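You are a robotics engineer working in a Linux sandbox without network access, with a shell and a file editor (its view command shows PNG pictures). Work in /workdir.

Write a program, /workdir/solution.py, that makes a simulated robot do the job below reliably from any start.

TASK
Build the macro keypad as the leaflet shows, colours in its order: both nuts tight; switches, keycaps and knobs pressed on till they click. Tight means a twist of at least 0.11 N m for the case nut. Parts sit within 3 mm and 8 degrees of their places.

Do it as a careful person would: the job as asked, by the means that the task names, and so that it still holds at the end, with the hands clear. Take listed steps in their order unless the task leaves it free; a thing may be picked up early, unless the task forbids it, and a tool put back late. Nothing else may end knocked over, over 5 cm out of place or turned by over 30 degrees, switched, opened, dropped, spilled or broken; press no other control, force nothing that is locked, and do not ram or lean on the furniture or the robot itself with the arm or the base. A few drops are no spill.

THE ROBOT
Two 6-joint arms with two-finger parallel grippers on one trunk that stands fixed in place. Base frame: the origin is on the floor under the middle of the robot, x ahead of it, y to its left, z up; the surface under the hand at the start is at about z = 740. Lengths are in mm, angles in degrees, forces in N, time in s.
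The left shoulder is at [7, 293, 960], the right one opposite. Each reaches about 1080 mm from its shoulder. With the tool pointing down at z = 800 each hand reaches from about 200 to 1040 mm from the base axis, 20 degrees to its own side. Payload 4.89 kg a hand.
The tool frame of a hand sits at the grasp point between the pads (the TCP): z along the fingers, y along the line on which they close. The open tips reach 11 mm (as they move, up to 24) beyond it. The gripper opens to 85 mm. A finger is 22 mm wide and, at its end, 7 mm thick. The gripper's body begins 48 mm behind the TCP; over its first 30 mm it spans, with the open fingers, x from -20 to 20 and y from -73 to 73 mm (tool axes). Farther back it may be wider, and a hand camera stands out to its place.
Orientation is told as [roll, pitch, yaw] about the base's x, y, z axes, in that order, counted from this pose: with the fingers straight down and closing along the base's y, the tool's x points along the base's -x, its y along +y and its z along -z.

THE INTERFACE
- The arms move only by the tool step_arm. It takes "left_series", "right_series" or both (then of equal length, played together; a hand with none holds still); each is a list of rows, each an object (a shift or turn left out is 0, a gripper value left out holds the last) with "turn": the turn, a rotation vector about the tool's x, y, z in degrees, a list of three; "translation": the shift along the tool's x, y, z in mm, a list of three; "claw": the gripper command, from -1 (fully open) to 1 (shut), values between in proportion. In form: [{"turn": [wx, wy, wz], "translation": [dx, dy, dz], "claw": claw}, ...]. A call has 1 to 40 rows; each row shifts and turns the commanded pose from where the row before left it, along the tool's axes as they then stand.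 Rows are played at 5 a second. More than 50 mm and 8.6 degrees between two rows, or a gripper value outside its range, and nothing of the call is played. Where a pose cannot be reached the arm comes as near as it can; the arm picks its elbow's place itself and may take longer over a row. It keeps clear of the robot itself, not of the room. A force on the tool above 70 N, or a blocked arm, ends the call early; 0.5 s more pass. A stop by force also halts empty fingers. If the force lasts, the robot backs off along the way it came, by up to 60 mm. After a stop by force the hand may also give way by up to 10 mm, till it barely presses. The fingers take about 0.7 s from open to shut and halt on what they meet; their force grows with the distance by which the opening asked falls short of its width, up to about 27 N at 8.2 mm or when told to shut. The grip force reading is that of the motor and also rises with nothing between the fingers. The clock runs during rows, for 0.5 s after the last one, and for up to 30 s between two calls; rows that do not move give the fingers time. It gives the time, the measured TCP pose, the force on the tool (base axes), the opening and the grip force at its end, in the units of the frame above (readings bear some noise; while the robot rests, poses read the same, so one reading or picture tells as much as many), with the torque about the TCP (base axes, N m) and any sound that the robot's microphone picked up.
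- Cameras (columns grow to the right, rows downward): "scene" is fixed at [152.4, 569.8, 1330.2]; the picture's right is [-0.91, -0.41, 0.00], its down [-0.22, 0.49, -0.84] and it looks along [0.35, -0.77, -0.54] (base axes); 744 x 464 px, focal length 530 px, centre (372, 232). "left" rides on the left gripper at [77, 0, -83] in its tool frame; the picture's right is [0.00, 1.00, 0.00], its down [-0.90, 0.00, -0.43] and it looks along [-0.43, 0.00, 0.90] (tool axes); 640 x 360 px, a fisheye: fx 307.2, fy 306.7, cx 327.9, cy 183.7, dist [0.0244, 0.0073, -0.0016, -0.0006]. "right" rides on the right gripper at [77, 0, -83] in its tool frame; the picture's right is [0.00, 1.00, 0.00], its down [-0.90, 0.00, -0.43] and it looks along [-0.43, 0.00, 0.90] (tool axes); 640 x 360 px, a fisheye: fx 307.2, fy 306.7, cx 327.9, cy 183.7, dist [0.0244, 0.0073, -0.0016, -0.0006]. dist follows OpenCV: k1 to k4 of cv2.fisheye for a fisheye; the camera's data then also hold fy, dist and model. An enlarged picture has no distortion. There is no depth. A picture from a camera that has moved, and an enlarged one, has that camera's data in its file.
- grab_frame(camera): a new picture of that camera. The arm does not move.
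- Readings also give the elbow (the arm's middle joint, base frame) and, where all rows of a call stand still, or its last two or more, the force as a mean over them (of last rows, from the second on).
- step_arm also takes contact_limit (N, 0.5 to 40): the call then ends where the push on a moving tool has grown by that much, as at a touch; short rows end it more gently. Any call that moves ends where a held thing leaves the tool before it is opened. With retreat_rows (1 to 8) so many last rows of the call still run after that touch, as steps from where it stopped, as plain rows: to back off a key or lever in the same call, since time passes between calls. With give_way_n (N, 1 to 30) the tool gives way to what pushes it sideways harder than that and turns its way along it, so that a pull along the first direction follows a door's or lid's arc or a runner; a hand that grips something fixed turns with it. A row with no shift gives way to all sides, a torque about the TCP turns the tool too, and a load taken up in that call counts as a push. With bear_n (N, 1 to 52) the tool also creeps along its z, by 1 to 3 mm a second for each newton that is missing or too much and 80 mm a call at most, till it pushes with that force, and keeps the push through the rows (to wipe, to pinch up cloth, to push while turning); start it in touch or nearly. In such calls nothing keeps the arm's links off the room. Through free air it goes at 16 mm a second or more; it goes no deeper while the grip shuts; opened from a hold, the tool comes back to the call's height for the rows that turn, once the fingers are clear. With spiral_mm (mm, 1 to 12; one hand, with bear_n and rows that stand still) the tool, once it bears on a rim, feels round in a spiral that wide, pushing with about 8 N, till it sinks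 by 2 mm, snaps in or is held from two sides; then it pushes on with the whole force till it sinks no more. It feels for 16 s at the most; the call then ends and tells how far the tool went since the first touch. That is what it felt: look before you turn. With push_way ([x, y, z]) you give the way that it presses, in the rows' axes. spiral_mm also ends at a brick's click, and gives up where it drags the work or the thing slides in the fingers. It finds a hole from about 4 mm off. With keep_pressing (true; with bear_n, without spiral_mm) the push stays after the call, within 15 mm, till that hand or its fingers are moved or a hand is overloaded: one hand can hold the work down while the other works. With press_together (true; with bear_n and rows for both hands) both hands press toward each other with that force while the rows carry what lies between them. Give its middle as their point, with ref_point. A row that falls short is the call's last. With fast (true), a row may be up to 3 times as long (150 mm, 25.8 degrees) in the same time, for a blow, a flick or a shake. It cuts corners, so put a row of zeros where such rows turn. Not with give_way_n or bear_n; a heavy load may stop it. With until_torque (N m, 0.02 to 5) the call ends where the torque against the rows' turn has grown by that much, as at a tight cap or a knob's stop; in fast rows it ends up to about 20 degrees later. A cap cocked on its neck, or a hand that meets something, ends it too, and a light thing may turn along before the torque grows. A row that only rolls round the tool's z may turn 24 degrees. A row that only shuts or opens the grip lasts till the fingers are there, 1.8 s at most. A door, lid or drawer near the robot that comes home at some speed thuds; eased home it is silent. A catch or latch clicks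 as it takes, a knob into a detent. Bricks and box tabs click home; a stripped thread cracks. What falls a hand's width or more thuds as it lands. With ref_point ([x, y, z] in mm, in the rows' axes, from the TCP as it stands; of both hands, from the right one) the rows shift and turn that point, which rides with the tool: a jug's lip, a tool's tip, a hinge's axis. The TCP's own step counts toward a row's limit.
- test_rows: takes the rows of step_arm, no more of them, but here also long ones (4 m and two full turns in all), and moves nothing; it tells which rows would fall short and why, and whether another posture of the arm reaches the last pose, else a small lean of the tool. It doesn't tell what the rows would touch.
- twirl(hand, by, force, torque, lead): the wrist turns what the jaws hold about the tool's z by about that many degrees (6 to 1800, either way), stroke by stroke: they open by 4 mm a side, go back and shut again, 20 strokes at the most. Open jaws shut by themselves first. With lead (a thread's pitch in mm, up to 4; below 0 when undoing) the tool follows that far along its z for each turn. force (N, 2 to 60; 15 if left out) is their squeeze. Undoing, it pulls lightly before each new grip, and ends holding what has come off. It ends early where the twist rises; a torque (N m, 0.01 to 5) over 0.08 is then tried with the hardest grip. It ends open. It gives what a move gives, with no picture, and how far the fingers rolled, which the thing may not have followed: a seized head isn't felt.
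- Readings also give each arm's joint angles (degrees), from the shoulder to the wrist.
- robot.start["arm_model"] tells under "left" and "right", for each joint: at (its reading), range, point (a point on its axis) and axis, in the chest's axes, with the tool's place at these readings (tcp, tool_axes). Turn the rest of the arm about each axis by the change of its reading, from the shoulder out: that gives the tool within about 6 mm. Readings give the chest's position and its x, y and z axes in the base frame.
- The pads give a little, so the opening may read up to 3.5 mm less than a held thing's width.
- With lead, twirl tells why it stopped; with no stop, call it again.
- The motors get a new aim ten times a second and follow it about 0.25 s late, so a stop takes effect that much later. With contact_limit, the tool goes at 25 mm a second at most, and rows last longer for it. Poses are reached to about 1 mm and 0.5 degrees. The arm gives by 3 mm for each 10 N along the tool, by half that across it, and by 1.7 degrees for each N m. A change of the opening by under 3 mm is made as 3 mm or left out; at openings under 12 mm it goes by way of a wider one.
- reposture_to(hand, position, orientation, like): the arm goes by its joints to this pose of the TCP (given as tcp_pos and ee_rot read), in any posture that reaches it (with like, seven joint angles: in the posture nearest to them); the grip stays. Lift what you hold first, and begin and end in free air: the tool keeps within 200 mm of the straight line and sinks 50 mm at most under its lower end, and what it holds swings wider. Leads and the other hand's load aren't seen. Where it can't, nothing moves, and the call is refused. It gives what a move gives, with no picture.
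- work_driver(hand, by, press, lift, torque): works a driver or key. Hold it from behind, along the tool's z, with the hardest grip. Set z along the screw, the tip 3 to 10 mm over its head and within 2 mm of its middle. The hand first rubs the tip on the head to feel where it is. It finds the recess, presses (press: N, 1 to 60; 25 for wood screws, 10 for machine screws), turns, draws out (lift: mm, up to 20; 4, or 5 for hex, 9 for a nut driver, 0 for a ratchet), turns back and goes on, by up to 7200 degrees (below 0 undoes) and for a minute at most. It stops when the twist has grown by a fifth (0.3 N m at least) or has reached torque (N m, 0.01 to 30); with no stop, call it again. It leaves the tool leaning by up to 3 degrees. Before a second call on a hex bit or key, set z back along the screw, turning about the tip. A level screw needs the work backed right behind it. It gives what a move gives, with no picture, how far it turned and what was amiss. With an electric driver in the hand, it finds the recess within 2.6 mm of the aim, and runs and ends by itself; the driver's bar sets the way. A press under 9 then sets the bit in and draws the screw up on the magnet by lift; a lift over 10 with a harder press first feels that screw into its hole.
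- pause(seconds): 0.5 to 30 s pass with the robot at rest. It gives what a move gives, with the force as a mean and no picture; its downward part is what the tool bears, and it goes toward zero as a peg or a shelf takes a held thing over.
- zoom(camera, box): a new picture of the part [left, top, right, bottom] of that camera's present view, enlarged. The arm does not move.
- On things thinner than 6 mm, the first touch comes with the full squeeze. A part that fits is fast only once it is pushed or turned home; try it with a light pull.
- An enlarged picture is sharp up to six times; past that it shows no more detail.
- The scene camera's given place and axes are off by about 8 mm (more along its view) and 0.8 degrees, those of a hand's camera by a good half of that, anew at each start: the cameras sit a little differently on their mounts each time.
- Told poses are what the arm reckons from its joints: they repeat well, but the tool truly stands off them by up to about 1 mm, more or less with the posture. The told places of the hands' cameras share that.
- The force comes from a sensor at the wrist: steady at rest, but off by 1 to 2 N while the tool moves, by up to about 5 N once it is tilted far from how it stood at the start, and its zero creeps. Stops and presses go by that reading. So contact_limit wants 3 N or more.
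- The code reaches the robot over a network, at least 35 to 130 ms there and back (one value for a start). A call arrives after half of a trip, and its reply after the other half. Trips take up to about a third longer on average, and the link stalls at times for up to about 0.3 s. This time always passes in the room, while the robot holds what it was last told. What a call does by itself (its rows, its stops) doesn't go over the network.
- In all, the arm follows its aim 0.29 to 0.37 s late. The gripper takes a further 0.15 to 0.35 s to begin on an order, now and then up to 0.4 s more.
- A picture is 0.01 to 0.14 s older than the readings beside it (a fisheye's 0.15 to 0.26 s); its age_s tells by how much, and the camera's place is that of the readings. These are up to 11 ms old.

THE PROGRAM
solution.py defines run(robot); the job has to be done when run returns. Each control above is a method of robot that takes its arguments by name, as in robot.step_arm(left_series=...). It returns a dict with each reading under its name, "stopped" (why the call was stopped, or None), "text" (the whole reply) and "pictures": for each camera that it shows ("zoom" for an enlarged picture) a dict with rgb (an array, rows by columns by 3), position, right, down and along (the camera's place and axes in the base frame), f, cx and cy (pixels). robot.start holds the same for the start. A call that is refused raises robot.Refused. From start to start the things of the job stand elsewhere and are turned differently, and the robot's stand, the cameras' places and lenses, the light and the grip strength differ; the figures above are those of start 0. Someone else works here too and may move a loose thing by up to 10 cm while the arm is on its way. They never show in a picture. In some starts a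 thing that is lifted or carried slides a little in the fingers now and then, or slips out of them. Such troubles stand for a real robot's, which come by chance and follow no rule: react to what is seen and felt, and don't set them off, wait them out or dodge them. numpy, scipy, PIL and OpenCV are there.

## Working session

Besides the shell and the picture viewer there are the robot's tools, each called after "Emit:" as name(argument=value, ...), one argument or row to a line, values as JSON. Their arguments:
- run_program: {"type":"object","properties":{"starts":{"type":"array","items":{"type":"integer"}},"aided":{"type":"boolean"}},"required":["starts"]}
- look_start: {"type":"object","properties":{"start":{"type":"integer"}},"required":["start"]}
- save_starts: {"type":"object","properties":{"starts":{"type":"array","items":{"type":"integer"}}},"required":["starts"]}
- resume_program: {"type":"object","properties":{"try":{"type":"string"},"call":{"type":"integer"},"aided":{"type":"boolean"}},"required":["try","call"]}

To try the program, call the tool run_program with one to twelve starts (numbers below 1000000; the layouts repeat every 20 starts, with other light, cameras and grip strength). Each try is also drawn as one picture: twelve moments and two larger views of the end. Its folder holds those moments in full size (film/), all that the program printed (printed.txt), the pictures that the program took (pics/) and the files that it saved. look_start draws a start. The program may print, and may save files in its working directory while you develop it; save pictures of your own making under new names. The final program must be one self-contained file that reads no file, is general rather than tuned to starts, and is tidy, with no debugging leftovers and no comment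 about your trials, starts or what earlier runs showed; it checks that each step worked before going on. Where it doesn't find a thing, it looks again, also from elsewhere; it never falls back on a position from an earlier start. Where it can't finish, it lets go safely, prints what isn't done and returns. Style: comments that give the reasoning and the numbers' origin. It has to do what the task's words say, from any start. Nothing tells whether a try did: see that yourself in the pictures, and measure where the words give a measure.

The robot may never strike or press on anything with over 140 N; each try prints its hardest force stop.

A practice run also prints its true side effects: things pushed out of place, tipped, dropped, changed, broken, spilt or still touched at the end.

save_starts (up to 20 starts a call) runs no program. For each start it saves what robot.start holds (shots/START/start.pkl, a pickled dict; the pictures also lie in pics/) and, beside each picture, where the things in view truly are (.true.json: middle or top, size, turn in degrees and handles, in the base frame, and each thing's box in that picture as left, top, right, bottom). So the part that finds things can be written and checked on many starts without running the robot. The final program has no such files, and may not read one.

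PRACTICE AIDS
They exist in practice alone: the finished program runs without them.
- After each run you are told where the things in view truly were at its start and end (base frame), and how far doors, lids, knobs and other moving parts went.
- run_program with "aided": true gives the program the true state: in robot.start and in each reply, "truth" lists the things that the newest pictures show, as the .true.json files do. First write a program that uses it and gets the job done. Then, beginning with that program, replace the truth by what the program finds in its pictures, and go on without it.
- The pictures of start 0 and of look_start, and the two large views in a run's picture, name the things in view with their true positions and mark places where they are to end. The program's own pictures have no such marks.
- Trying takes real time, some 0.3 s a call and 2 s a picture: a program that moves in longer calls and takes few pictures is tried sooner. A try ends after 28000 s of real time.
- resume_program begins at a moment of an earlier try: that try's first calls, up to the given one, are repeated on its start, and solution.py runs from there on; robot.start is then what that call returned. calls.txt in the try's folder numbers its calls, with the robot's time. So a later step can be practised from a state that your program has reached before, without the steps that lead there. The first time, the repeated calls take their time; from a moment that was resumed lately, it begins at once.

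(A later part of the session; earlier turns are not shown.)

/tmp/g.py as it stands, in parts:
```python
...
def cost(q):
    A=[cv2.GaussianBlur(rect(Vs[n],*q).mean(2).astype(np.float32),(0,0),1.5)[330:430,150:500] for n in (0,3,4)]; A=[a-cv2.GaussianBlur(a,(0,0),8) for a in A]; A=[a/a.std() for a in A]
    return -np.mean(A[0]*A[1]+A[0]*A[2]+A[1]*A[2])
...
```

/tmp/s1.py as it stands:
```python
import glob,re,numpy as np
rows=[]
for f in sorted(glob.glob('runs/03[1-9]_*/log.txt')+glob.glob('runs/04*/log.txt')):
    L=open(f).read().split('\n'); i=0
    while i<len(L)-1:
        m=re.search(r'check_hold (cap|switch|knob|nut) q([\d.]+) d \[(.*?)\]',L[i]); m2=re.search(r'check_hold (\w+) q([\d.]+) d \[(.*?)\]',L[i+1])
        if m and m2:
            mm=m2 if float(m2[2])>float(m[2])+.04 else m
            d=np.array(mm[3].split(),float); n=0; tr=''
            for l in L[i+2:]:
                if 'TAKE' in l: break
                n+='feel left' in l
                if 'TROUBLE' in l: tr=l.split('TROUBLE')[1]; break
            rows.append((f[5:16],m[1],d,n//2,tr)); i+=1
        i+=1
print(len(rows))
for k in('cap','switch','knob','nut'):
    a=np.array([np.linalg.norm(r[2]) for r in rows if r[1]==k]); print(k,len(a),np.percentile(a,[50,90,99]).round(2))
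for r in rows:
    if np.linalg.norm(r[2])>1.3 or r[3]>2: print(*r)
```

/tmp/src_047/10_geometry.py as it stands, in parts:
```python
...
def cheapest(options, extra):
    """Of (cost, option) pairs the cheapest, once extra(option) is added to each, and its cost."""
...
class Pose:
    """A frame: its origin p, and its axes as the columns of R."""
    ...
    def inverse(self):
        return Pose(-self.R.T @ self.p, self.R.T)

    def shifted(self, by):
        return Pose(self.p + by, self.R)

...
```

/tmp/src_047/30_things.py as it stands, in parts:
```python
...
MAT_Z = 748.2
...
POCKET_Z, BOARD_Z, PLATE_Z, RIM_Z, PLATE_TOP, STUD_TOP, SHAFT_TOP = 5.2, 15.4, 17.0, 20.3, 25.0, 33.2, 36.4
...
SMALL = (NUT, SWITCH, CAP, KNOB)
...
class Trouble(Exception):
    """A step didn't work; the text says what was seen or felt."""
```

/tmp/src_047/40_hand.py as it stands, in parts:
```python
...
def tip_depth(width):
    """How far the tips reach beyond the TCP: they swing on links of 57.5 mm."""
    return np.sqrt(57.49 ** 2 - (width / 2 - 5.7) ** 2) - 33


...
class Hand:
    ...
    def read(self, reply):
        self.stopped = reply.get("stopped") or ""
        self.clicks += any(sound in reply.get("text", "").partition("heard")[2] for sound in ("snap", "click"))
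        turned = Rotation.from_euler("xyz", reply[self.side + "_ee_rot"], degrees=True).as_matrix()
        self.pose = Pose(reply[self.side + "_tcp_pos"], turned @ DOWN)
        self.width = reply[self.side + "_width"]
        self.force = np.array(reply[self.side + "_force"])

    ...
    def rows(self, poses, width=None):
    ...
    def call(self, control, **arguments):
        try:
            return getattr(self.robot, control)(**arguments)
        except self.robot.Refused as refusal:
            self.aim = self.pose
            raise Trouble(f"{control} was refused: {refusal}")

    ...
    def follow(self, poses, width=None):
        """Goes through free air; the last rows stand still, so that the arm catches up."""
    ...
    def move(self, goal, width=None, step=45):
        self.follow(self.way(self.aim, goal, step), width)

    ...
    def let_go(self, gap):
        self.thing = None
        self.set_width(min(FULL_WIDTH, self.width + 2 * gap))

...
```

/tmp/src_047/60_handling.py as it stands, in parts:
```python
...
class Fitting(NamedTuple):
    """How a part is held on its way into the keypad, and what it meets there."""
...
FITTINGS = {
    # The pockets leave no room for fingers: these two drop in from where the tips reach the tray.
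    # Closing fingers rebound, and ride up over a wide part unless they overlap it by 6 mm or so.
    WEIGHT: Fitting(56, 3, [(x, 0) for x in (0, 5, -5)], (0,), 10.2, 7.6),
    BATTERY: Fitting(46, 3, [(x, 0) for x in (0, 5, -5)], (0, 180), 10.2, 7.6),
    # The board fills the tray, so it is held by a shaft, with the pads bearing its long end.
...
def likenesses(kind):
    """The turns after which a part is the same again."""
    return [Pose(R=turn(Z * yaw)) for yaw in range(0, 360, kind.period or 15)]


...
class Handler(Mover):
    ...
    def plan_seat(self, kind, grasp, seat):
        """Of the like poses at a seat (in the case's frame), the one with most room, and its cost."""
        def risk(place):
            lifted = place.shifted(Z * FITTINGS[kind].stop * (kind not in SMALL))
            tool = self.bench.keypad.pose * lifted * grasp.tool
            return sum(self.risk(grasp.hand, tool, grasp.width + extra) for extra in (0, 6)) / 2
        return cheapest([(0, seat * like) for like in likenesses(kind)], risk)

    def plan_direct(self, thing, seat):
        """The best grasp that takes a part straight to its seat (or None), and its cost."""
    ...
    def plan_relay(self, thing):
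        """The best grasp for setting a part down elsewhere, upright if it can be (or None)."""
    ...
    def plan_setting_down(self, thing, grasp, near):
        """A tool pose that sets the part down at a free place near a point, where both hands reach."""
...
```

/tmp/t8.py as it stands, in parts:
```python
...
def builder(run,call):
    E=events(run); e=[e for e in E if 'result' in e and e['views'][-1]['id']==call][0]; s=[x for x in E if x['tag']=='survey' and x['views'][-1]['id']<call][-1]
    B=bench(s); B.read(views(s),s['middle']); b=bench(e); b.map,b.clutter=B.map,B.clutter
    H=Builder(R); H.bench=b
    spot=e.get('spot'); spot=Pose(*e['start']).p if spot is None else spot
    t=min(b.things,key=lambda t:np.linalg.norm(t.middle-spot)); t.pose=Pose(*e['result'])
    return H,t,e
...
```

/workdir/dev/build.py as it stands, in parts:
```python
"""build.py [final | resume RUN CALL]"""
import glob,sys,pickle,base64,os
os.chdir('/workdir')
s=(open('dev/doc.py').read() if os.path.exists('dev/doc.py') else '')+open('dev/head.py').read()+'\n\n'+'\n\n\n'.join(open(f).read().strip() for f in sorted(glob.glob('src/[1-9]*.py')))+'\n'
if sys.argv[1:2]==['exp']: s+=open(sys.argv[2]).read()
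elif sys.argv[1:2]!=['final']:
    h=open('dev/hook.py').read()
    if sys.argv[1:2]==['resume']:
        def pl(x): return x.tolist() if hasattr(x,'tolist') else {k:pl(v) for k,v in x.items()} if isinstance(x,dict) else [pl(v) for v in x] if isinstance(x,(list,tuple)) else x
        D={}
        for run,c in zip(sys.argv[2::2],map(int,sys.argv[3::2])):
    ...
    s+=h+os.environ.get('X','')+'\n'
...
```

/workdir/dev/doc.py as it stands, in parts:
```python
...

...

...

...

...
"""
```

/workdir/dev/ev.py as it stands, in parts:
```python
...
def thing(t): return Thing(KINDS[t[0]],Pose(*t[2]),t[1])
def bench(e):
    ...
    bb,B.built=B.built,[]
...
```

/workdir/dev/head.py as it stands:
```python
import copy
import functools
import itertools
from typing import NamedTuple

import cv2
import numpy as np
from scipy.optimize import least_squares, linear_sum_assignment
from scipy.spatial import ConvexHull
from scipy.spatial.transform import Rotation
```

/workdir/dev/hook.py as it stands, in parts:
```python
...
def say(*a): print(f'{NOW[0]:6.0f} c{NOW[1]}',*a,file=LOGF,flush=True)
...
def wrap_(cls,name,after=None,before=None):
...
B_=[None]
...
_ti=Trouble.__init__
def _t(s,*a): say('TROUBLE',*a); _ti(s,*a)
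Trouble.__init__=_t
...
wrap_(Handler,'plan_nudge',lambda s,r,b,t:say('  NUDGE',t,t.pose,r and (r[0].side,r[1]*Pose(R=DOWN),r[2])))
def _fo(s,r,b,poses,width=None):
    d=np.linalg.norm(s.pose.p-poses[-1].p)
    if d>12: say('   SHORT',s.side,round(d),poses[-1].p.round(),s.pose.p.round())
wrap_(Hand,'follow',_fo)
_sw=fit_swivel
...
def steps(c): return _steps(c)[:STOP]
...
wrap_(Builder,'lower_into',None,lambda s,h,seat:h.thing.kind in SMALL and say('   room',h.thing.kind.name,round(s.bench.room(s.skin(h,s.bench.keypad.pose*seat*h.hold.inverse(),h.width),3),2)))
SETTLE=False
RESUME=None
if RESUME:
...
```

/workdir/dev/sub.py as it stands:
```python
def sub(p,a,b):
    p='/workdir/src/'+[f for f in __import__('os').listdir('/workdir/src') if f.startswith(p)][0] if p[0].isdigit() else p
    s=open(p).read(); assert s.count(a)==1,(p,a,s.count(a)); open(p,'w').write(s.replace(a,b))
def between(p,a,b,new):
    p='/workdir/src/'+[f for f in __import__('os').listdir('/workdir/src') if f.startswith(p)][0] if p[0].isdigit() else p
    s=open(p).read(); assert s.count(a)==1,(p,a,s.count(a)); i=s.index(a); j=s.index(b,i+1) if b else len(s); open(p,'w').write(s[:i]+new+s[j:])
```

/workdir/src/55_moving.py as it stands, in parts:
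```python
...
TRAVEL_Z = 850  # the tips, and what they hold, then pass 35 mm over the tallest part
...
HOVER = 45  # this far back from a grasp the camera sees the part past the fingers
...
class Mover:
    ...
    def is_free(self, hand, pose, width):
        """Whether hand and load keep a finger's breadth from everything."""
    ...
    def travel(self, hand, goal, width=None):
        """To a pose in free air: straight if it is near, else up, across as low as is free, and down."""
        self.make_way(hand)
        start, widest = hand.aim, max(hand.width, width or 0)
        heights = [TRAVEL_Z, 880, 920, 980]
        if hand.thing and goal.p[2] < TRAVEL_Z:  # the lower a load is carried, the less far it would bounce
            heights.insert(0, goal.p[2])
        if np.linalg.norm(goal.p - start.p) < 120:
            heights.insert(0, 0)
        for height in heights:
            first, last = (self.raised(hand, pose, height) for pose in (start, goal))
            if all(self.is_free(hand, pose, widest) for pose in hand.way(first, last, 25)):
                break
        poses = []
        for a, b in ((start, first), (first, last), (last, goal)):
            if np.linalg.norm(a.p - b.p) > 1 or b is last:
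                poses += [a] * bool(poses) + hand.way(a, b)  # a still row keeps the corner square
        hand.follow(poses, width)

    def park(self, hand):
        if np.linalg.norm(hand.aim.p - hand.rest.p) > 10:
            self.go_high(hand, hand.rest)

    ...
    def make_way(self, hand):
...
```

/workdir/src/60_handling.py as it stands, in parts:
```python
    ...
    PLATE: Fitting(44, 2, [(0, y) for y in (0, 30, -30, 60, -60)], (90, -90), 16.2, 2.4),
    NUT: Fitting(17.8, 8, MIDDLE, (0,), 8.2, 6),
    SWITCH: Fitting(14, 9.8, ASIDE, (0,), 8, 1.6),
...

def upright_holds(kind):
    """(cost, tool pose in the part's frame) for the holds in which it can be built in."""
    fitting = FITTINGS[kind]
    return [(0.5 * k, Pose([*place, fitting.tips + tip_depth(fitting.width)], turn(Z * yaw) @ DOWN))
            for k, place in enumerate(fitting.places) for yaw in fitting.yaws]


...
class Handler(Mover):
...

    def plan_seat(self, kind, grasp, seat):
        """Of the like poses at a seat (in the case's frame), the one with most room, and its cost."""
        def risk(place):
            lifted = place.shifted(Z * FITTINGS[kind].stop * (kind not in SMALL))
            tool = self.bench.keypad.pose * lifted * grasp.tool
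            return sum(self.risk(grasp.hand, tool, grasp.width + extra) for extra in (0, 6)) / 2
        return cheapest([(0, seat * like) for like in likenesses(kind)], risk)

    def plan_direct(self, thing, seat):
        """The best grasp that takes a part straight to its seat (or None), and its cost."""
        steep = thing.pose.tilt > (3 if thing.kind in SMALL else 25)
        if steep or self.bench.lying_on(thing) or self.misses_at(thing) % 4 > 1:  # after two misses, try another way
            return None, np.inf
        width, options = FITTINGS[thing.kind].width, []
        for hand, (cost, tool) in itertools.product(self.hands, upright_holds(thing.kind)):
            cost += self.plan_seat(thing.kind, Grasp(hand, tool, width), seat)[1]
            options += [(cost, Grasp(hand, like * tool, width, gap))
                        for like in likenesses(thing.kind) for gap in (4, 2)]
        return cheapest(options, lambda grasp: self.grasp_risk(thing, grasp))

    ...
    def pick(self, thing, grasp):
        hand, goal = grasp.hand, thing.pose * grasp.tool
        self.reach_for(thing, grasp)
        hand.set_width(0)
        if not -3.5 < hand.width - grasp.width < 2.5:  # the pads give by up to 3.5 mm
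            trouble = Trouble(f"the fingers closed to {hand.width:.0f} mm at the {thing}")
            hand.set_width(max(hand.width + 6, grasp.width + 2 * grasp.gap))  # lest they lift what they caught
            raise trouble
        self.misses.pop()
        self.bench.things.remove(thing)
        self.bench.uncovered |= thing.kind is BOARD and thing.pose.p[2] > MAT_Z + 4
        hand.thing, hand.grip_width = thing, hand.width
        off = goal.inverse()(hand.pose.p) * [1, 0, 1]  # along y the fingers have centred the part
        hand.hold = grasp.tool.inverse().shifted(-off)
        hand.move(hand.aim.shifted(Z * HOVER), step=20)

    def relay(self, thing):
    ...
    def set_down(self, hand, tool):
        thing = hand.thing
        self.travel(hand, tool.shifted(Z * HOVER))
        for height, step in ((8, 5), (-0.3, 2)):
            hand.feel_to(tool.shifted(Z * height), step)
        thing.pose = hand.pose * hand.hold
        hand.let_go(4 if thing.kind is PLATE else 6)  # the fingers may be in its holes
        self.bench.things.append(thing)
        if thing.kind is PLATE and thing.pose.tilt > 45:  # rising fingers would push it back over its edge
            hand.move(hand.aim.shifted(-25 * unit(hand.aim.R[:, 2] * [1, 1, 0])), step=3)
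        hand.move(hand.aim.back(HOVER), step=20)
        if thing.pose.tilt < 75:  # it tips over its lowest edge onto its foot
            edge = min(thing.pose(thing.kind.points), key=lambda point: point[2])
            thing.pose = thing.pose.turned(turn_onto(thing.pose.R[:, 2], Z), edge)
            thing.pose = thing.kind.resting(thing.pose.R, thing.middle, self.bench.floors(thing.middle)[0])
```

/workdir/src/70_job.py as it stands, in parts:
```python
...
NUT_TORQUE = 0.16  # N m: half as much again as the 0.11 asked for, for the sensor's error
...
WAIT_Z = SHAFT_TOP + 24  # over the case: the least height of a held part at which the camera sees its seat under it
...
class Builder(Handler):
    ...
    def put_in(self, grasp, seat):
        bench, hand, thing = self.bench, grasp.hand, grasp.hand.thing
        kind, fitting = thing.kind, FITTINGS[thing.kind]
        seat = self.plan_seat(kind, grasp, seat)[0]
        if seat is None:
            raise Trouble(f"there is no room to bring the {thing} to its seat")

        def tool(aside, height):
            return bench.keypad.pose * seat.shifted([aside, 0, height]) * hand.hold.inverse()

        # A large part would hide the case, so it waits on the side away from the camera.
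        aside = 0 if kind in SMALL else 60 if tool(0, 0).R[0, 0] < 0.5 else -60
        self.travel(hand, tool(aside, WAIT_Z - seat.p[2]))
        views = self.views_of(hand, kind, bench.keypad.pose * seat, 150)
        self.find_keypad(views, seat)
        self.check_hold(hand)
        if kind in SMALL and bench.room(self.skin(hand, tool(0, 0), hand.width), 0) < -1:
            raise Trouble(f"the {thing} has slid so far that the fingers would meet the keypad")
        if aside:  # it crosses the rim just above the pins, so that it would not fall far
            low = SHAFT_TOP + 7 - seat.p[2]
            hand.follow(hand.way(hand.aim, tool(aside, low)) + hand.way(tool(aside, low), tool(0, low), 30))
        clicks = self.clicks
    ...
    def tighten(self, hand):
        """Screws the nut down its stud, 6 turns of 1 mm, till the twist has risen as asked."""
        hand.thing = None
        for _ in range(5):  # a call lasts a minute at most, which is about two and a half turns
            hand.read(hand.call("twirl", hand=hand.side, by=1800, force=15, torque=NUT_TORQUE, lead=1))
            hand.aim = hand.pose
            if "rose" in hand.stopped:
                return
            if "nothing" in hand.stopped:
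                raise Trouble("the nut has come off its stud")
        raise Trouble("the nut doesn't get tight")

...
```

```bash
cd /workdir; python /tmp/s1.py | tail -16 | grep "^04[78]"; python - <<'E'
import glob,re,numpy as np
for b in ('045','047','048'):
    q=[];n=[]
    for f in glob.glob(f'/workdir/runs/{b}_*/log.txt'):
        L=open(f).read().split('\n')
        for i,l in enumerate(L[:-1]):
            if 'keypad q' in l and 'check_hold' in L[i+1]: q.append(float(re.search(r'q([\d.]+)',l)[1]))
            if re.search(r'check_hold (cap|switch|knob|nut)',l) and 'check_hold' not in L[i+1]:
                k=0
                for x in L[i+1:]:
                    if 'TAKE' in x or 'TROUBLE' in x or 'seat_error' in x: break
                    k+='feel left' in x
                n.append((k//2,sum('press 9' in x for x in L[i:i+6])))
    n=np.array(n); print(b,len(q),np.percentile(q,[1,10,50]).round(2),'tries',np.bincount(n[:,0]),'press9',n[:,1].sum())
E
grep -h " room " runs/04[78]*/log.txt | awk '{print $4,$5}' | sort -k2 -n | head -5
```

```text
047_start10 cap [0.1  0.01 2.85] 1 
047_start11 knob [-0.1   0.04  0.  ] 5 
047_start11 cap [-0.43  0.    2.14] 1 
047_start11 knob [-0.12 -0.05 -0.  ] 3 
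045 142 [0.54 0.57 0.65] tries [  0 112   0   0   0   0   0   0   0   0   0   0   0   1] press9 4
047 133 [0.55 0.59 0.67] tries [  0 101   0   1   0   1] press9 3
048 126 [0.52 0.56 0.65] tries [ 0 98] press9 3
there is
there is
there is
there is
there is
```

```bash
cd /workdir; grep -h "FINISH OFF" runs/0*/log.txt | awk '{print $NF}' | sort | uniq -c; grep -h TROUBLE runs/0[34]*/log.txt | sed 's/.*TROUBLE //; s/\(red\|orange\|yellow\|green\|blue\|white\) cap/cap/; s/[0-9]\+ mm/N mm/' | cut -c1-70 | sort | uniq -c | sort -rn; grep -l "No click" runs/*/printed.txt; grep -h "press 33\|press 40" runs/0[34]*/log.txt | head
```

```text
      1 battery
      3 cap
      9 nut
      1 plate
      1 weight
     66 test drop
     12 no switch is to be seen
     11 the fingers closed to N mm at the switch
     11 the cap isn't where it was
     10 there is no room to take the switch
     10 the switch left the fingers
     10 the switch isn't where it was
     10 the fingers touched something on their way to the cap
     10 step_arm was refused: the rows must be a list of 1 to 40 entries
      9 there is no room to turn the nut
      8 there is no room to take the weight
      8 the cap left the fingers
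      7 there is no room to take the cap
      7 the weight isn't where it was
      6 the nut left the fingers
      5 the plate isn't where it was
      5 something lies on the seat of the switch
      4 the weight left the fingers
      4 the fingers closed to N mm at the cap
      4 no cap is to be seen
      3 the switch doesn't go in
      3 the plate left the fingers
      3 the board left the fingers
      2 the nut isn't where it was
      2 the fingers touched something on their way to the plate
      2 the fingers touched something on their way to the battery
      2 the fingers closed to N mm at the weight
      2 the cap doesn't go in
      2 the board isn't where it was
      2 the board doesn't go in
      1 there is no room to take or to push the cap
      1 the plate has slid in the fingers
      1 the plate doesn't go in
      1 the nut has come off its stud
      1 the nut doesn't get tight
      1 the knob left the fingers
      1 the knob isn't where it was
      1 the keypad isn't where it was
      1 the fingers touched something on their way to the switch
      1 the fingers closed to N mm at the nut
      1 the fingers closed to N mm at the knob
      1 the fingers closed to N mm at the board
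      1 the fingers closed to N mm at the battery
      1 the battery left the fingers
      1 the battery isn't home
runs/026_start16/printed.txt
```

```bash
cd /workdir; cat > /tmp/e3.py <<'E'
exec(open('dev/sub.py').read())
sub('60','''    def plan_seat(self, kind, grasp, seat):
        """Of the like poses at a seat (in the case's frame), the one with most room, and its cost."""
        def risk(place):
            lifted = place.shifted(Z * FITTINGS[kind].stop * (kind not in SMALL))
            tool = self.bench.keypad.pose * lifted * grasp.tool
            return sum(self.risk(grasp.hand, tool, grasp.width + extra) for extra in (0, 6)) / 2
        return cheapest([(0, seat * like) for like in likenesses(kind)], risk)
''','''    def plan_seat(self, thing, grasp, seat):
        """Of the like poses at a seat (in the case's frame), the one with most room, and its cost."""
        def risk(place):
            lifted = place.shifted(Z * FITTINGS[thing.kind].stop * (thing.kind not in SMALL))
            tool = self.bench.keypad.pose * lifted * grasp.tool
            return sum(self.risk(grasp.hand, tool, grasp.width + extra, thing) for extra in (0, 6)) / 2
        return cheapest([(0, seat * like) for like in likenesses(thing.kind)], risk)
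''')
sub('60','self.plan_seat(thing.kind, Grasp','self.plan_seat(thing, Grasp')
sub('70','self.plan_seat(kind, grasp, seat)','self.plan_seat(thing, grasp, seat)')
sub('60','NUT: Fitting(17.8, 8,','NUT: Fitting(17.8, 5,')
sub('70','''                raise Trouble("the nut has come off its stud")''','''                raise Trouble("the fingers have lost the nut")''')
s=open('dev/hook.py').read()
s=s.replace("SETTLE=False\n",'''FAULTS=[]; FDONE=set()
def _fault(s,mode):
    if not FAULTS: return False
    F=FAULTS[int(abs(s.robot.start['right_tcp_pos'][0])*10+s.hands[0].white[0]*1e4)%len(FAULTS)]; k=len(s.bench.built)
    if F.get(k)==mode and k not in FDONE: FDONE.add(k); say('FAULT',k,mode); return True
def _f1(s,*a):
    if _fault(s,'fast'): raise Trouble('test fault')
wrap_(Builder,'make_fast',None,_f1)
def _f2(s,r,b,hand,seat):
    if _fault(s,'held'): raise Trouble('test fault')
    if _fault(s,'loose'): hand.let_go(3.5); raise Trouble('test fault')
    if _fault(s,'twirl'):
        hand.thing=None; hand.read(hand.call("twirl",hand=hand.side,by=700,force=15,torque=NUT_TORQUE,lead=1)); hand.aim=hand.pose; raise Trouble('test fault')
wrap_(Builder,'lower_into',_f2)
def _f3(s,r,b,hand,thing,seat,tol):
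    if tol==2.2 and _fault(s,'last'): raise Trouble('test fault')
wrap_(Builder,'check_seated',_f3)
wrap_(Builder,'tighten',lambda s,r,b,h:say('   tight: tips',round(h.pose.p[2]-tip_depth(h.width)-MAT_Z-PLATE_TOP,1),'w',h.width))
SETTLE=False
''')
open('dev/hook.py','w').write(s)
E
python /tmp/e3.py; X='FAULTS+=[{0:"fast",1:"held",2:"fast",3:"fast",4:"twirl",5:"fast",6:"last",7:"loose",8:"held",12:"last",13:"loose",14:"held",18:"fast",19:"last"},{0:"held",1:"fast",2:"held",3:"held",4:"fast",5:"loose",7:"last",9:"held",11:"loose",13:"held",16:"last",17:"loose",18:"last",19:"held"}]' python dev/build.py
```

```text
2338 lines
```

Emit:
run_program(
  starts=[108,109,110,112],
)

```text
start 108: the program ran to its end; ended at 2063 s after 871 calls; force stops 0; side effects: mp key red on the floor; picture: runs/049_start108/film.png
truly, at the start (base frame, mm): brass weight middle [710.0, -30.0, 753.0], turned -14.0 degrees; battery pack middle [793.0, 257.0, 753.0], turned 46.0 degrees; circuit board middle [790.0, 40.0, 767.0], turned 91.0 degrees; switch plate middle [779.0, 3.0, 752.0], turned -90.0 degrees; case nut middle [724.0, -168.0, 756.0], turned -146.0 degrees; case nut middle [734.0, -263.0, 756.0], turned 154.0 degrees; keypad switch middle [484.0, 156.0, 748.0], turned -68.0 degrees; keypad switch middle [408.0, 210.0, 749.0], turned -89.0 degrees; keypad switch middle [574.0, 216.0, 757.0], turned -71.0 degrees; keypad switch middle [552.0, 138.0, 757.0], turned -40.0 degrees; keypad switch middle [547.0, 95.0, 757.0], turned -153.0 degrees; keypad switch middle [464.0, 187.0, 749.0], turned 146.0 degrees; red blank keycap middle [384.0, -137.0, 746.0], turned 167.0 degrees; orange blank keycap middle [623.0, -301.0, 754.0], turned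 -83.0 degrees; yellow blank keycap middle [453.0, -327.0, 746.0], turned 89.0 degrees; green blank keycap middle [529.0, -221.0, 754.0], turned -149.0 degrees
truly, at the end (base frame, mm): brass weight middle [609.0, 48.0, 758.0], turned -90.0 degrees; battery pack middle [609.0, -42.0, 758.0], turned -90.0 degrees; circuit board middle [610.0, 3.0, 774.0], turned -90.0 degrees; switch plate middle [609.0, 3.0, 769.0], turned -90.0 degrees; case nut middle [617.0, 111.0, 781.0], turned -133.0 degrees; case nut middle [617.0, -105.0, 781.0], turned 153.0 degrees; keypad switch middle [609.0, -12.0, 774.0], turned -90.0 degrees; keypad switch middle [609.0, 26.0, 774.0], turned -180.0 degrees; keypad switch middle [609.0, 7.0, 774.0], turned 180.0 degrees; keypad switch middle [609.0, 64.0, 774.0], turned 0.0 degrees; keypad switch middle [609.0, 83.0, 774.0], turned -90.0 degrees; keypad switch middle [609.0, 45.0, 774.0], turned 0.0 degrees; red blank keycap middle [337.0, -200.0, 9.0], turned 118.0 degrees; orange blank keycap middle [624.0, -301.0, 754.0], turned -83.0 degrees; yellow blank keycap middle [453.0, -327.0, 746.0], turned 89.0 degrees; green blank keycap middle [530.0, -221.0, 754.0], turned -149.0 degrees
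weight, attempt 1: test fault
battery, attempt 1: test fault
board, attempt 1: test fault
plate, attempt 1: test fault
nut, attempt 1: test fault
nut, attempt 1: test fault
switch, attempt 1: test fault
No click was heard from the switch.
switch, attempt 1: test fault
switch, attempt 1: test fault
red cap, attempt 1: the red cap left the fingers
red cap, attempt 2: no red cap is to be seen
red cap, attempt 3: no red cap is to be seen
red cap, attempt 4: no red cap is to be seen
red cap, attempt 5: no red cap is to be seen
red cap, attempt 6: no red cap is to be seen
red cap, attempt 7: no red cap is to be seen
red cap, attempt 8: no red cap is to be seen
red cap, attempt 9: no red cap is to be seen
red cap, attempt 10: no red cap is to be seen
Stopped because no red cap is to be seen. Not built in: red cap, orange cap, yellow cap, green cap, blue cap, white cap, knob, knob.
built 12 sim 2062.5

start 109: the program ran to its end; ended at 2801 s after 1231 calls; force stops 1, the hardest at 70 N; side effects: none; picture: runs/049_start109/film.png
truly, at the start (base frame, mm): brass weight middle [735.0, -119.0, 753.0], turned 113.0 degrees; battery pack middle [846.0, 101.0, 753.0], turned 71.0 degrees; circuit board middle [793.0, 15.0, 769.0], turned 77.0 degrees; switch plate middle [829.0, -147.0, 752.0], turned -90.0 degrees; case nut middle [753.0, -318.0, 756.0], turned 4.0 degrees; case nut middle [821.0, -447.0, 756.0], turned -46.0 degrees; keypad switch middle [480.0, -32.0, 749.0], turned -9.0 degrees; keypad switch middle [615.0, 180.0, 757.0], turned 2.0 degrees; keypad switch middle [576.0, 174.0, 757.0], turned -128.0 degrees; keypad switch middle [554.0, 62.0, 749.0], turned 175.0 degrees; keypad switch middle [685.0, 176.0, 757.0], turned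 -41.0 degrees; keypad switch middle [577.0, -58.0, 757.0], turned -73.0 degrees; red blank keycap middle [648.0, -392.0, 754.0], turned -22.0 degrees; orange blank keycap middle [559.0, -206.0, 750.0], turned 92.0 degrees; yellow blank keycap middle [572.0, -445.0, 754.0], turned 143.0 degrees; green blank keycap middle [540.0, -357.0, 746.0], turned 176.0 degrees
truly, at the end (base frame, mm): brass weight middle [659.0, -102.0, 758.0], turned 90.0 degrees; battery pack middle [659.0, -193.0, 758.0], turned -90.0 degrees; circuit board middle [659.0, -148.0, 774.0], turned -90.0 degrees; switch plate middle [659.0, -147.0, 769.0], turned -90.0 degrees; case nut middle [667.0, -39.0, 781.0], turned 4.0 degrees; case nut middle [667.0, -255.0, 781.0], turned -41.0 degrees; keypad switch middle [659.0, -86.0, 774.0], turned -90.0 degrees; keypad switch middle [659.0, -162.0, 774.0], turned 90.0 degrees; keypad switch middle [659.0, -124.0, 774.0], turned -180.0 degrees; keypad switch middle [659.0, -105.0, 774.0], turned 90.0 degrees; keypad switch middle [659.0, -143.0, 774.0], turned 180.0 degrees; keypad switch middle [659.0, -67.0, 774.0], turned 0.0 degrees; red blank keycap middle [659.0, -67.0, 786.0], turned 90.0 degrees; orange blank keycap middle [659.0, -86.0, 786.0], turned 0.0 degrees; yellow blank keycap middle [659.0, -105.0, 786.0], turned 90.0 degrees; green blank keycap middle [659.0, -124.0, 786.0], turned -90.0 degrees
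weight, attempt 1: the fingers touched something on their way to the weight
weight, attempt 2: test fault
battery, attempt 1: test fault
board, attempt 1: test fault
plate, attempt 1: test fault
nut, attempt 1: test fault
nut, attempt 1: the nut left the fingers
nut, attempt 2: test fault
switch, attempt 1: test fault
No click was heard from the switch.
switch, attempt 1: test fault
switch, attempt 1: test fault
switch, attempt 1: the fingers closed to 0 mm at the switch
red cap, attempt 1: test fault
No click was heard from the red cap.
orange cap, attempt 1: test fault
yellow cap, attempt 1: test fault
knob, attempt 1: test fault
knob, attempt 1: test fault
No click was heard from the knob.
built 20 sim 2800.9

start 110: the program ran to its end; ended at 2454 s after 1104 calls; force stops 0; side effects: none; picture: runs/049_start110/film.png
truly, at the start (base frame, mm): brass weight middle [748.0, 228.0, 753.0], turned -85.0 degrees; battery pack middle [834.0, 327.0, 753.0], turned -31.0 degrees; circuit board middle [793.0, 54.0, 768.0], turned -72.0 degrees; switch plate middle [836.0, 86.0, 752.0], turned 97.0 degrees; case nut middle [781.0, -138.0, 756.0], turned 87.0 degrees; case nut middle [765.0, -235.0, 756.0], turned 143.0 degrees; keypad switch middle [599.0, 91.0, 757.0], turned -41.0 degrees; keypad switch middle [495.0, 324.0, 749.0], turned -51.0 degrees; keypad switch middle [599.0, 205.0, 757.0], turned 53.0 degrees; keypad switch middle [540.0, 185.0, 749.0], turned 125.0 degrees; keypad switch middle [646.0, 206.0, 757.0], turned -81.0 degrees; keypad switch middle [667.0, 169.0, 757.0], turned 89.0 degrees; red blank keycap middle [553.0, -178.0, 746.0], turned 78.0 degrees; orange blank keycap middle [668.0, -266.0, 754.0], turned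 164.0 degrees; yellow blank keycap middle [555.0, -218.0, 746.0], turned 44.0 degrees; green blank keycap middle [477.0, -197.0, 746.0], turned 114.0 degrees
truly, at the end (base frame, mm): brass weight middle [660.0, 49.0, 758.0], turned -89.0 degrees; battery pack middle [659.0, -41.0, 758.0], turned -90.0 degrees; circuit board middle [659.0, 4.0, 774.0], turned -90.0 degrees; switch plate middle [660.0, 4.0, 769.0], turned -90.0 degrees; case nut middle [668.0, 112.0, 781.0], turned 65.0 degrees; case nut middle [667.0, -104.0, 781.0], turned 138.0 degrees; keypad switch middle [660.0, 84.0, 774.0], turned 0.0 degrees; keypad switch middle [660.0, 65.0, 774.0], turned -90.0 degrees; keypad switch middle [660.0, 27.0, 774.0], turned -90.0 degrees; keypad switch middle [660.0, 8.0, 774.0], turned 90.0 degrees; keypad switch middle [660.0, -11.0, 774.0], turned 180.0 degrees; keypad switch middle [660.0, 46.0, 774.0], turned 0.0 degrees; red blank keycap middle [660.0, 84.0, 786.0], turned 180.0 degrees; orange blank keycap middle [660.0, 65.0, 786.0], turned 90.0 degrees; yellow blank keycap middle [660.0, 46.0, 786.0], turned -90.0 degrees; green blank keycap middle [660.0, 27.0, 786.0], turned 0.0 degrees
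weight, attempt 1: the weight isn't where it was
weight, attempt 2: test fault
battery, attempt 1: test fault
board, attempt 1: test fault
plate, attempt 1: test fault
nut, attempt 1: test fault
nut, attempt 1: test fault
switch, attempt 1: test fault
No click was heard from the switch.
switch, attempt 1: test fault
switch, attempt 1: test fault
orange cap, attempt 1: test fault
blue cap, attempt 1: test fault
No click was heard from the blue cap.
white cap, attempt 1: test fault
knob, attempt 1: test fault
No click was heard from the knob.
knob, attempt 1: test fault
built 20 sim 2453.8

start 112: the program ran to its end; ended at 2565 s after 1121 calls; force stops 0; side effects: none; picture: runs/049_start112/film.png
truly, at the start (base frame, mm): brass weight middle [804.0, 152.0, 753.0], turned -49.0 degrees; battery pack middle [785.0, 239.0, 753.0], turned 142.0 degrees; circuit board middle [841.0, 3.0, 768.0], turned -89.0 degrees; switch plate middle [879.0, -47.0, 752.0], turned -90.0 degrees; case nut middle [760.0, -230.0, 756.0], turned -100.0 degrees; case nut middle [967.0, -325.0, 748.0], turned 143.0 degrees; keypad switch middle [644.0, 50.0, 757.0], turned 44.0 degrees; keypad switch middle [480.0, 133.0, 749.0], turned 61.0 degrees; keypad switch middle [638.0, 129.0, 757.0], turned -31.0 degrees; keypad switch middle [629.0, 207.0, 757.0], turned -4.0 degrees; keypad switch middle [603.0, 241.0, 748.0], turned 1.0 degrees; keypad switch middle [542.0, 86.0, 749.0], turned 49.0 degrees; red blank keycap middle [647.0, -323.0, 754.0], turned -156.0 degrees; orange blank keycap middle [711.0, -232.0, 754.0], turned 32.0 degrees; yellow blank keycap middle [514.0, -374.0, 746.0], turned -85.0 degrees; green blank keycap middle [707.0, -334.0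, 754.0], turned 112.0 degrees
truly, at the end (base frame, mm): brass weight middle [709.0, -1.0, 758.0], turned 90.0 degrees; battery pack middle [709.0, -91.0, 758.0], turned -90.0 degrees; circuit board middle [710.0, -46.0, 774.0], turned -90.0 degrees; switch plate middle [710.0, -46.0, 769.0], turned -90.0 degrees; case nut middle [718.0, 62.0, 781.0], turned -83.0 degrees; case nut middle [718.0, -154.0, 781.0], turned 137.0 degrees; keypad switch middle [710.0, 34.0, 774.0], turned 90.0 degrees; keypad switch middle [710.0, -23.0, 774.0], turned -90.0 degrees; keypad switch middle [710.0, 15.0, 774.0], turned -180.0 degrees; keypad switch middle [710.0, -42.0, 774.0], turned -91.0 degrees; keypad switch middle [710.0, -61.0, 774.0], turned -90.0 degrees; keypad switch middle [710.0, -4.0, 774.0], turned -90.0 degrees; red blank keycap middle [710.0, 34.0, 786.0], turned -89.0 degrees; orange blank keycap middle [710.0, 15.0, 786.0], turned -90.0 degrees; yellow blank keycap middle [710.0, -4.0, 786.0], turned 180.0 degrees; green blank keycap middle [710.0, -23.0, 786.0], turned 0.0 degrees
weight, attempt 1: test fault
battery, attempt 1: test fault
board, attempt 1: test fault
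plate, attempt 1: test fault
nut, attempt 1: test fault
nut, attempt 1: test fault
switch, attempt 1: test fault
No click was heard from the switch.
switch, attempt 1: test fault
switch, attempt 1: test fault
orange cap, attempt 1: test fault
blue cap, attempt 1: test fault
No click was heard from the blue cap.
white cap, attempt 1: test fault
knob, attempt 1: the fingers touched something on their way to the knob
knob, attempt 2: test fault
No click was heard from the knob.
knob, attempt 1: test fault
built 20 sim 2564.6
```

```bash
cd /workdir; grep -B9 -A5 "red cap left" runs/049_start108/log.txt | cut -c1-190; echo; grep -n -B10 -A14 "force\|blocked" runs/049_start109/log.txt | cut -c1-210 | head -60; grep -h "tight: tips" runs/049*/log.txt; grep -h "FINISH OFF nut" -A3 runs/049*/log.txt | grep twirl
```

```text
  1531 c631    feel left 0.1 F [-0.1 -0.6  0.5] off [0.51 0.03]  at [  0.16 -15.76  29.1 ] l -90
  1533 c632    feel left 1.2 F [-0.2 -0.5  3.2] off [0.5  0.13]  at [ -0.18 -15.58  18.32] l -90
  1535 c633    ! step_arm None heard: snap 
  1535 c633    press 22 sank 1.0 F [-3.5  0.9 21.5]
  1538 c636    keypad q0.66 d [ 0.24 -0.24] [609.9   2.4 748.2] y0.2 t0.0
  1538 c636    seat_error switch q0.87 d [-0.07  0.04  0.96] rot [ 0.01  0.03 -0.25]
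  1542 c638    keypad q0.60 d [-0.24  0.63] [609.6   3.1 748.2] y-0.2 t0.0
  1542 c638 TAKE red cap
  1547 c642    fit cap [ 385.4 -137.6  740.2] y76.7 t0.0 s1.54 d [ 0.83 -0.14  0.  ] 2.3s
  1547 c642   pick red cap left [ 385.4 -137.6  766.1] y-13.3 t0.0 w 18 gap 4 risk 3.2
  1553 c644    feel left 0.4 F [-0.1 -0.6 -0.1] off [-0.22 -0.14] 
  1556 c646    picked w 17.7
  1559 c647    ! step_arm stopped in row 10 (left hand): the held thing left the tool; the commanded pose is now the measured one 
  1560 c648    ! step_arm None heard: thud 
  1560 c648 TROUBLE the red cap left the fingers
  1582 c671 survey [609.5   2.8 748.2] y-0.1 t0.0 {'kno': 2, 'blu': 1, 'yel': 1, 'gre': 1, 'ora': 1, 'whi': 1}
  1619 c674    keypad q0.61 d [0.45 0.11] [610.    2.9 748.2] y-0.1 t0.0
  1619 c674    stray red cap ['red cap'] 0.41 [ 13. 111.  33.] 0
  1619 c674 TAKE red cap
  1619 c674 TROUBLE no red cap is to be seen

318-  1836 c750    feel left 1.5 F [-1.3  0.8  2.6] off [0.12 0.08]  at [ 0.1   3.63 18.6 ] l -91
319-  1837 c751    ! step_arm None heard: snap 
320-  1837 c751    press 22 sank 1.2 F [-5.7  4.3 21.4]
321-  1842 c754    keypad q0.81 d [0.24 0.1 ] [ 657.2 -146.1  748.2] y-0.4 t0.0
322-  1842 c754    seat_error switch q0.86 d [0.02 0.   0.32] rot [ 0.1   0.18 -0.26]
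323-  1845 c756    keypad q0.58 d [-0.16 -0.14] [ 657.  -146.2  748.2] y-0.4 t0.0
324-  1845 c756 TAKE switch
325-  1850 c760    fit switch [615.3 180.1 748.2] y1.4 t0.0 s1.53 d [ 0.11  0.14 -0.  ] 3.2s
326-  1850 c760   pick switch left [617.8 180.1 782.5] y1.4 t0.0 w 14 gap 4 risk 4.2
327-  1858 c762    feel left 0.8 F [-1.2  0.2  0. ] off [-0.41  0.21] 
328:  1859 c763    ! step_arm stopped in row 1 (left hand): the force on the tool passed its limit at 70 N (the readings are from after the stop); the commanded pose is now the measured one 
329-  1860 c764 TROUBLE the fingers closed to 0 mm at the switch
330-  1885 c789 survey [ 657.6 -147.5  748.2] y-0.2 t0.0 {'kno': 2, 'blu': 1, 'red': 1, 'whi': 1, 'yel': 1, 'ora': 1, 'swi': 1, 'gre': 1}
331-  1885 c789 TAKE switch
332-  1921 c793    fit switch [615.2 174.  754.8] y-89.2 t80.0 s1.68 d [-0.03  0.54  0.  ] 5.8s
333-  1921 c793   pick switch right [615.4 156.8 775.5] y90.8 t7.0 w 15.6 gap 4 risk 3.3
334-  1933 c795    feel left -0.3 F [-0.4  0.   0. ] off [-0.4  -0.24] 
335-  1936 c797    picked w 15.7
336-  1936 c797   set down switch [639.9 122.7 748.9] y120.0 t9.0 tool [646.6 111.  772.2] y-60.0 t64.0
337-  1944 c799    feel left 0.4 F [ 0.8  2.3 -0.9] off [ 0.12 -0.1 ]  at [-18.39 269.84   8.74] r -60
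338-  1946 c800    feel left 0.4 F [0.4 1.9 1.9] off [-0.5   0.02]  at [-18.51 270.03   1.06] r -60
339-  1956 c806    fit switch [640.8 121.9 748.2] y29.9 t0.0 s1.59 d [ 0.85 -0.71  0.  ] 2.8s
340-  1956 c806   pick switch right [643.  123.1 782.5] y29.9 t0.0 w 14 gap 4 risk 3.8
341-  1963 c808    feel left 0.2 F [-0.7  0.   0.5] off [-0.07  0.31] 
342-  1966 c810    picked w 14.1
   796 c340    tight: tips 6.3 w 26.5
   981 c360    tight: tips 7.4 w 26.8
  1057 c391    tight: tips 5.1 w 26.5
  1077 c455    tight: tips 10.0 w 26.9
  1330 c508    tight: tips 6.3 w 26.4
  1411 c540    tight: tips 5.7 w 27.2
   940 c416    tight: tips 7.1 w 26.4
  1017 c447    tight: tips 5.4 w 27.1
  1268 c498    tight: tips 10.3 w 26.4
   849 c361    tight: tips 5.1 w 26.7
   928 c392    tight: tips 5.5 w 26.4
  1225 c456    tight: tips 7.7 w 26.4
   748 c339    ! twirl None 1030.0
   796 c340    ! twirl the twist at the wrist rose to the torque asked for 458.0
  1057 c391    ! twirl the twist at the wrist rose to the torque asked for 0.0
  1030 c454    ! twirl None 1050.0
  1077 c455    ! twirl the twist at the wrist rose to the torque asked for 432.0
  1411 c540    ! twirl the twist at the wrist rose to the torque asked for 8.0
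  1017 c447    ! twirl the twist at the wrist rose to the torque asked for 0.0
  1172 c496    ! twirl None 1050.0
  1234 c497    ! twirl None 900.0
   928 c392    ! twirl the twist at the wrist rose to the torque asked for 0.0
  1127 c454    ! twirl None 1050.0
  1190 c455    ! twirl None 910.0
```

View /workdir/runs/049_start108/film.png

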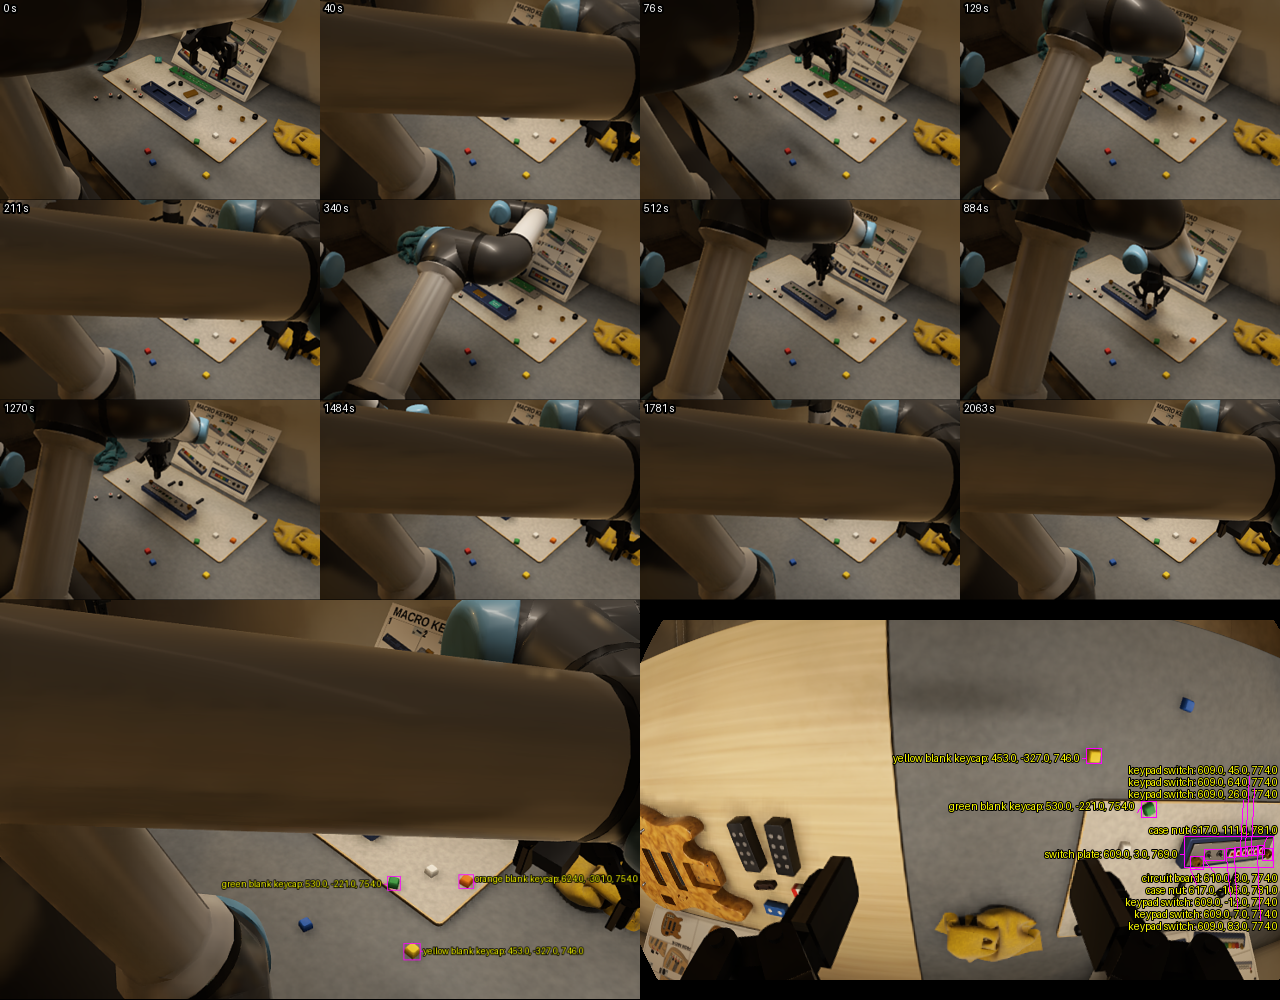

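```bash
cd /workdir; export OMP_NUM_THREADS=1 OPENBLAS_NUM_THREADS=1; rm -rf /tmp/src_049; cp -r src /tmp/src_049; cat dev/head.py; cat > /tmp/e4.py <<'E'
exec(open('dev/sub.py').read())
sub('55','''        if hand.thing and goal.p[2] < TRAVEL_Z:  # the lower a load is carried, the less far it would bounce
            heights.insert(0, goal.p[2])
''','''        if hand.thing and goal.p[2] < TRAVEL_Z:  # a load goes no higher than need be
            heights.insert(0, goal.p[2])
''')
sub('55','''    def park(self, hand):
''','''    def carry(self, hand, goal):
        """Like travel, but a small part goes just over what is in its way.

        If it slipped it would bounce farther than it fell, and the bench's edge may be near.
        """
        def lift(pose):
            return next((z for z in range(0, 80, 6) if self.is_free(hand, pose.shifted(Z * z), hand.width)), np.inf)

        if hand.thing.kind in SMALL:
            self.make_way(hand)
            low = min(hand.aim.p[2], goal.p[2])
            way = [pose.shifted(Z * (low - pose.p[2])) for pose in [hand.aim] + hand.way(hand.aim, goal, 25)]
            lifts = [lift(pose) for pose in way]
            if max(lifts) < np.inf:
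                # The arm cuts corners, so it is up a step before it has to be, and down a step later.
                way = [pose.shifted(Z * max(lifts[max(0, k - 1):k + 2])) for k, pose in enumerate(way)]
                return hand.follow([pose for a, b in zip([hand.aim] + way, way + [goal]) for pose in hand.way(a, b)])
        return self.travel(hand, goal)

    def park(self, hand):
''')
sub('60','''        hand.move(hand.aim.shifted(Z * HOVER), step=20)
''','''        hand.move(hand.aim.shifted(Z * clearance(thing.kind)), step=20)
''')
sub('60','''        self.travel(hand, tool.shifted(Z * HOVER))
''','''        self.carry(hand, tool.shifted(Z * clearance(thing.kind)))
''')
sub('60','''def upright_holds(kind):
''','''def clearance(kind):
    """How far a part is lifted off its place: a small one by its own height, a large one may sag."""
    return 20 if kind in SMALL else HOVER


def upright_holds(kind):
''')
sub('70','''        self.travel(hand, tool(aside, WAIT_Z - seat.p[2]))
''','''        self.carry(hand, tool(aside, WAIT_Z - seat.p[2]))
''')
s=open('dev/hook.py').read()
s=s.replace("def _fo(s,r,b,poses,width=None):\n","def _fb(s,poses,width=None):\n    if s.thing and s.thing.kind in SMALL and len(poses)>4: say('   carry',[round((p*s.hold)(s.thing.kind.points)[:,2].min()-MAT_Z) for p in poses])\ndef _fo(s,r,b,poses,width=None):\n").replace("wrap_(Hand,'follow',_fo)","wrap_(Hand,'follow',_fo,_fb)")
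s=s.replace("def _t(s,*a): say('TROUBLE',*a);","def _t(s,*a): say('TROUBLE',*a,*([h.pose.p for h in B_[0].hands] if 'left the f' in a[0] else []));")
open('dev/hook.py','w').write(s)
E
python /tmp/e4.py; python dev/build.py; awk 'length>120' src/*.py; cat dev/lib.py | head -12
cat > /tmp/t10.py <<'E'
__name__='t'; exec(open('/tmp/t8.py').read())
import time
for run,call in (('049_start108',642),('047_start117',364),('049_start109',793),('048_start137',226),('047_start103',367)):
    H,t,e=builder(run,call); name,place=H.steps[len(H.bench.built)]; seat=Pose(place)
    g=H.plan_direct(t,seat)[0]; direct=g is not None; g=g or H.plan_relay(t); h=g.hand
    goal=H.bench.keypad.pose*H.plan_seat(t,g,seat)[0].shifted(Z*(WAIT_Z-seat.p[2]))*g.tool if direct else H.plan_setting_down(t,g,t.middle).shifted(Z*20)
    H.bench.things.remove(t); h.thing,h.hold,h.width=t,g.tool.inverse(),g.width; h.aim=(t.pose*g.tool).shifted(Z*20); H.make_way=lambda hand:None
    def fo(poses,width=None):
        print([round((p*h.hold)(t.kind.points)[:,2].min()-MAT_Z) for p in poses]); r=h.rows(poses); print('   max',round(max(np.linalg.norm(x['translation']) for x in r)),round(max(np.linalg.norm(x['turn']) for x in r),1),len(r))
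    h.follow=fo; t0=time.time(); print(run,t,direct,h.aim.p.round(),goal.p.round()); H.carry(h,goal); print('   ',round(time.time()-t0,2),'s')
E
python /tmp/t10.py
```

```text
import copy
import functools
import itertools
from typing import NamedTuple

import cv2
import numpy as np
from scipy.optimize import least_squares, linear_sum_assignment
from scipy.spatial import ConvexHull
from scipy.spatial.transform import Rotation
2364 lines
"""exec the program's sources into this namespace + offline helpers"""
import glob,json,pickle,time,sys,os
os.chdir('/workdir')
exec(open('dev/head.py').read())
for _f in sorted(glob.glob('src/[1-9]*.py')): exec(compile(open(_f).read(),_f,'exec'))
np.set_printoptions(suppress=True,precision=2,linewidth=170)
Pose.__repr__=lambda s:f'{s.p.round(1)} y{s.yaw:.1f} t{s.tilt:.1f}'
_G,_X=pickle.load(open('data/fcal.pkl','rb')); _GAUGE=np.array([0,-.15,-.7,-.12,0,0])
CASES=[(560,-100),(560,0),(560,-100),(710,-50),(610,50),(610,50),(560,-50),(660,50),(610,0),(660,-150),(660,0),(710,0),(710,-50),(560,0),(610,-100),(560,0),(710,-150),(560,-150),(710,-100),(560,50)]
def sv(s,n):
    c=json.load(open(f'data/sv{s}/{n:02d}.json')); h=[0,1,0,0,1,1,0,0,1,1,0,1,0,1,0,1][n]; x=_X[2*s+h]+_GAUGE
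    U,_,Vt=np.linalg.svd(np.array([c['right'],c['down'],c['along']]).T); R=U@Vt
049_start108 red cap True [ 385. -138.  786.] [610.  82. 834.]
[12, 12, 18, 18, 18, 18, 18, 18, 18, 30, 36, 42, 48, 48, 48, 60]
   max 25 7.8 16
    0.15 s
047_start117 switch True [489.   3. 802.] [ 558. -126.  843.]
[20, 20, 26, 38, 38, 38, 38, 44, 50, 50, 50, 50, 50, 60]
   max 17 7.7 14
    0.14 s
049_start109 switch False [615. 157. 795.] [652. 132. 792.]
[17, 16, 14, 14, 13, 13, 12, 13, 13, 14, 15, 16, 18, 20, 20]
   max 3 7.8 15
    0.05 s
048_start137 nut True [ 746. -367.  798.] [ 566. -254.  838.]
[20, 26, 32, 32, 32, 26, 38, 44, 50, 50, 60]
   max 27 2.0 11
    0.07 s
047_start103 switch True [628. 243. 802.] [707. -24. 843.]
[20, 26, 32, 32, 32, 20, 38, 44, 50, 50, 50, 50, 50, 60]
   max 29 5.7 14
    0.13 s
```

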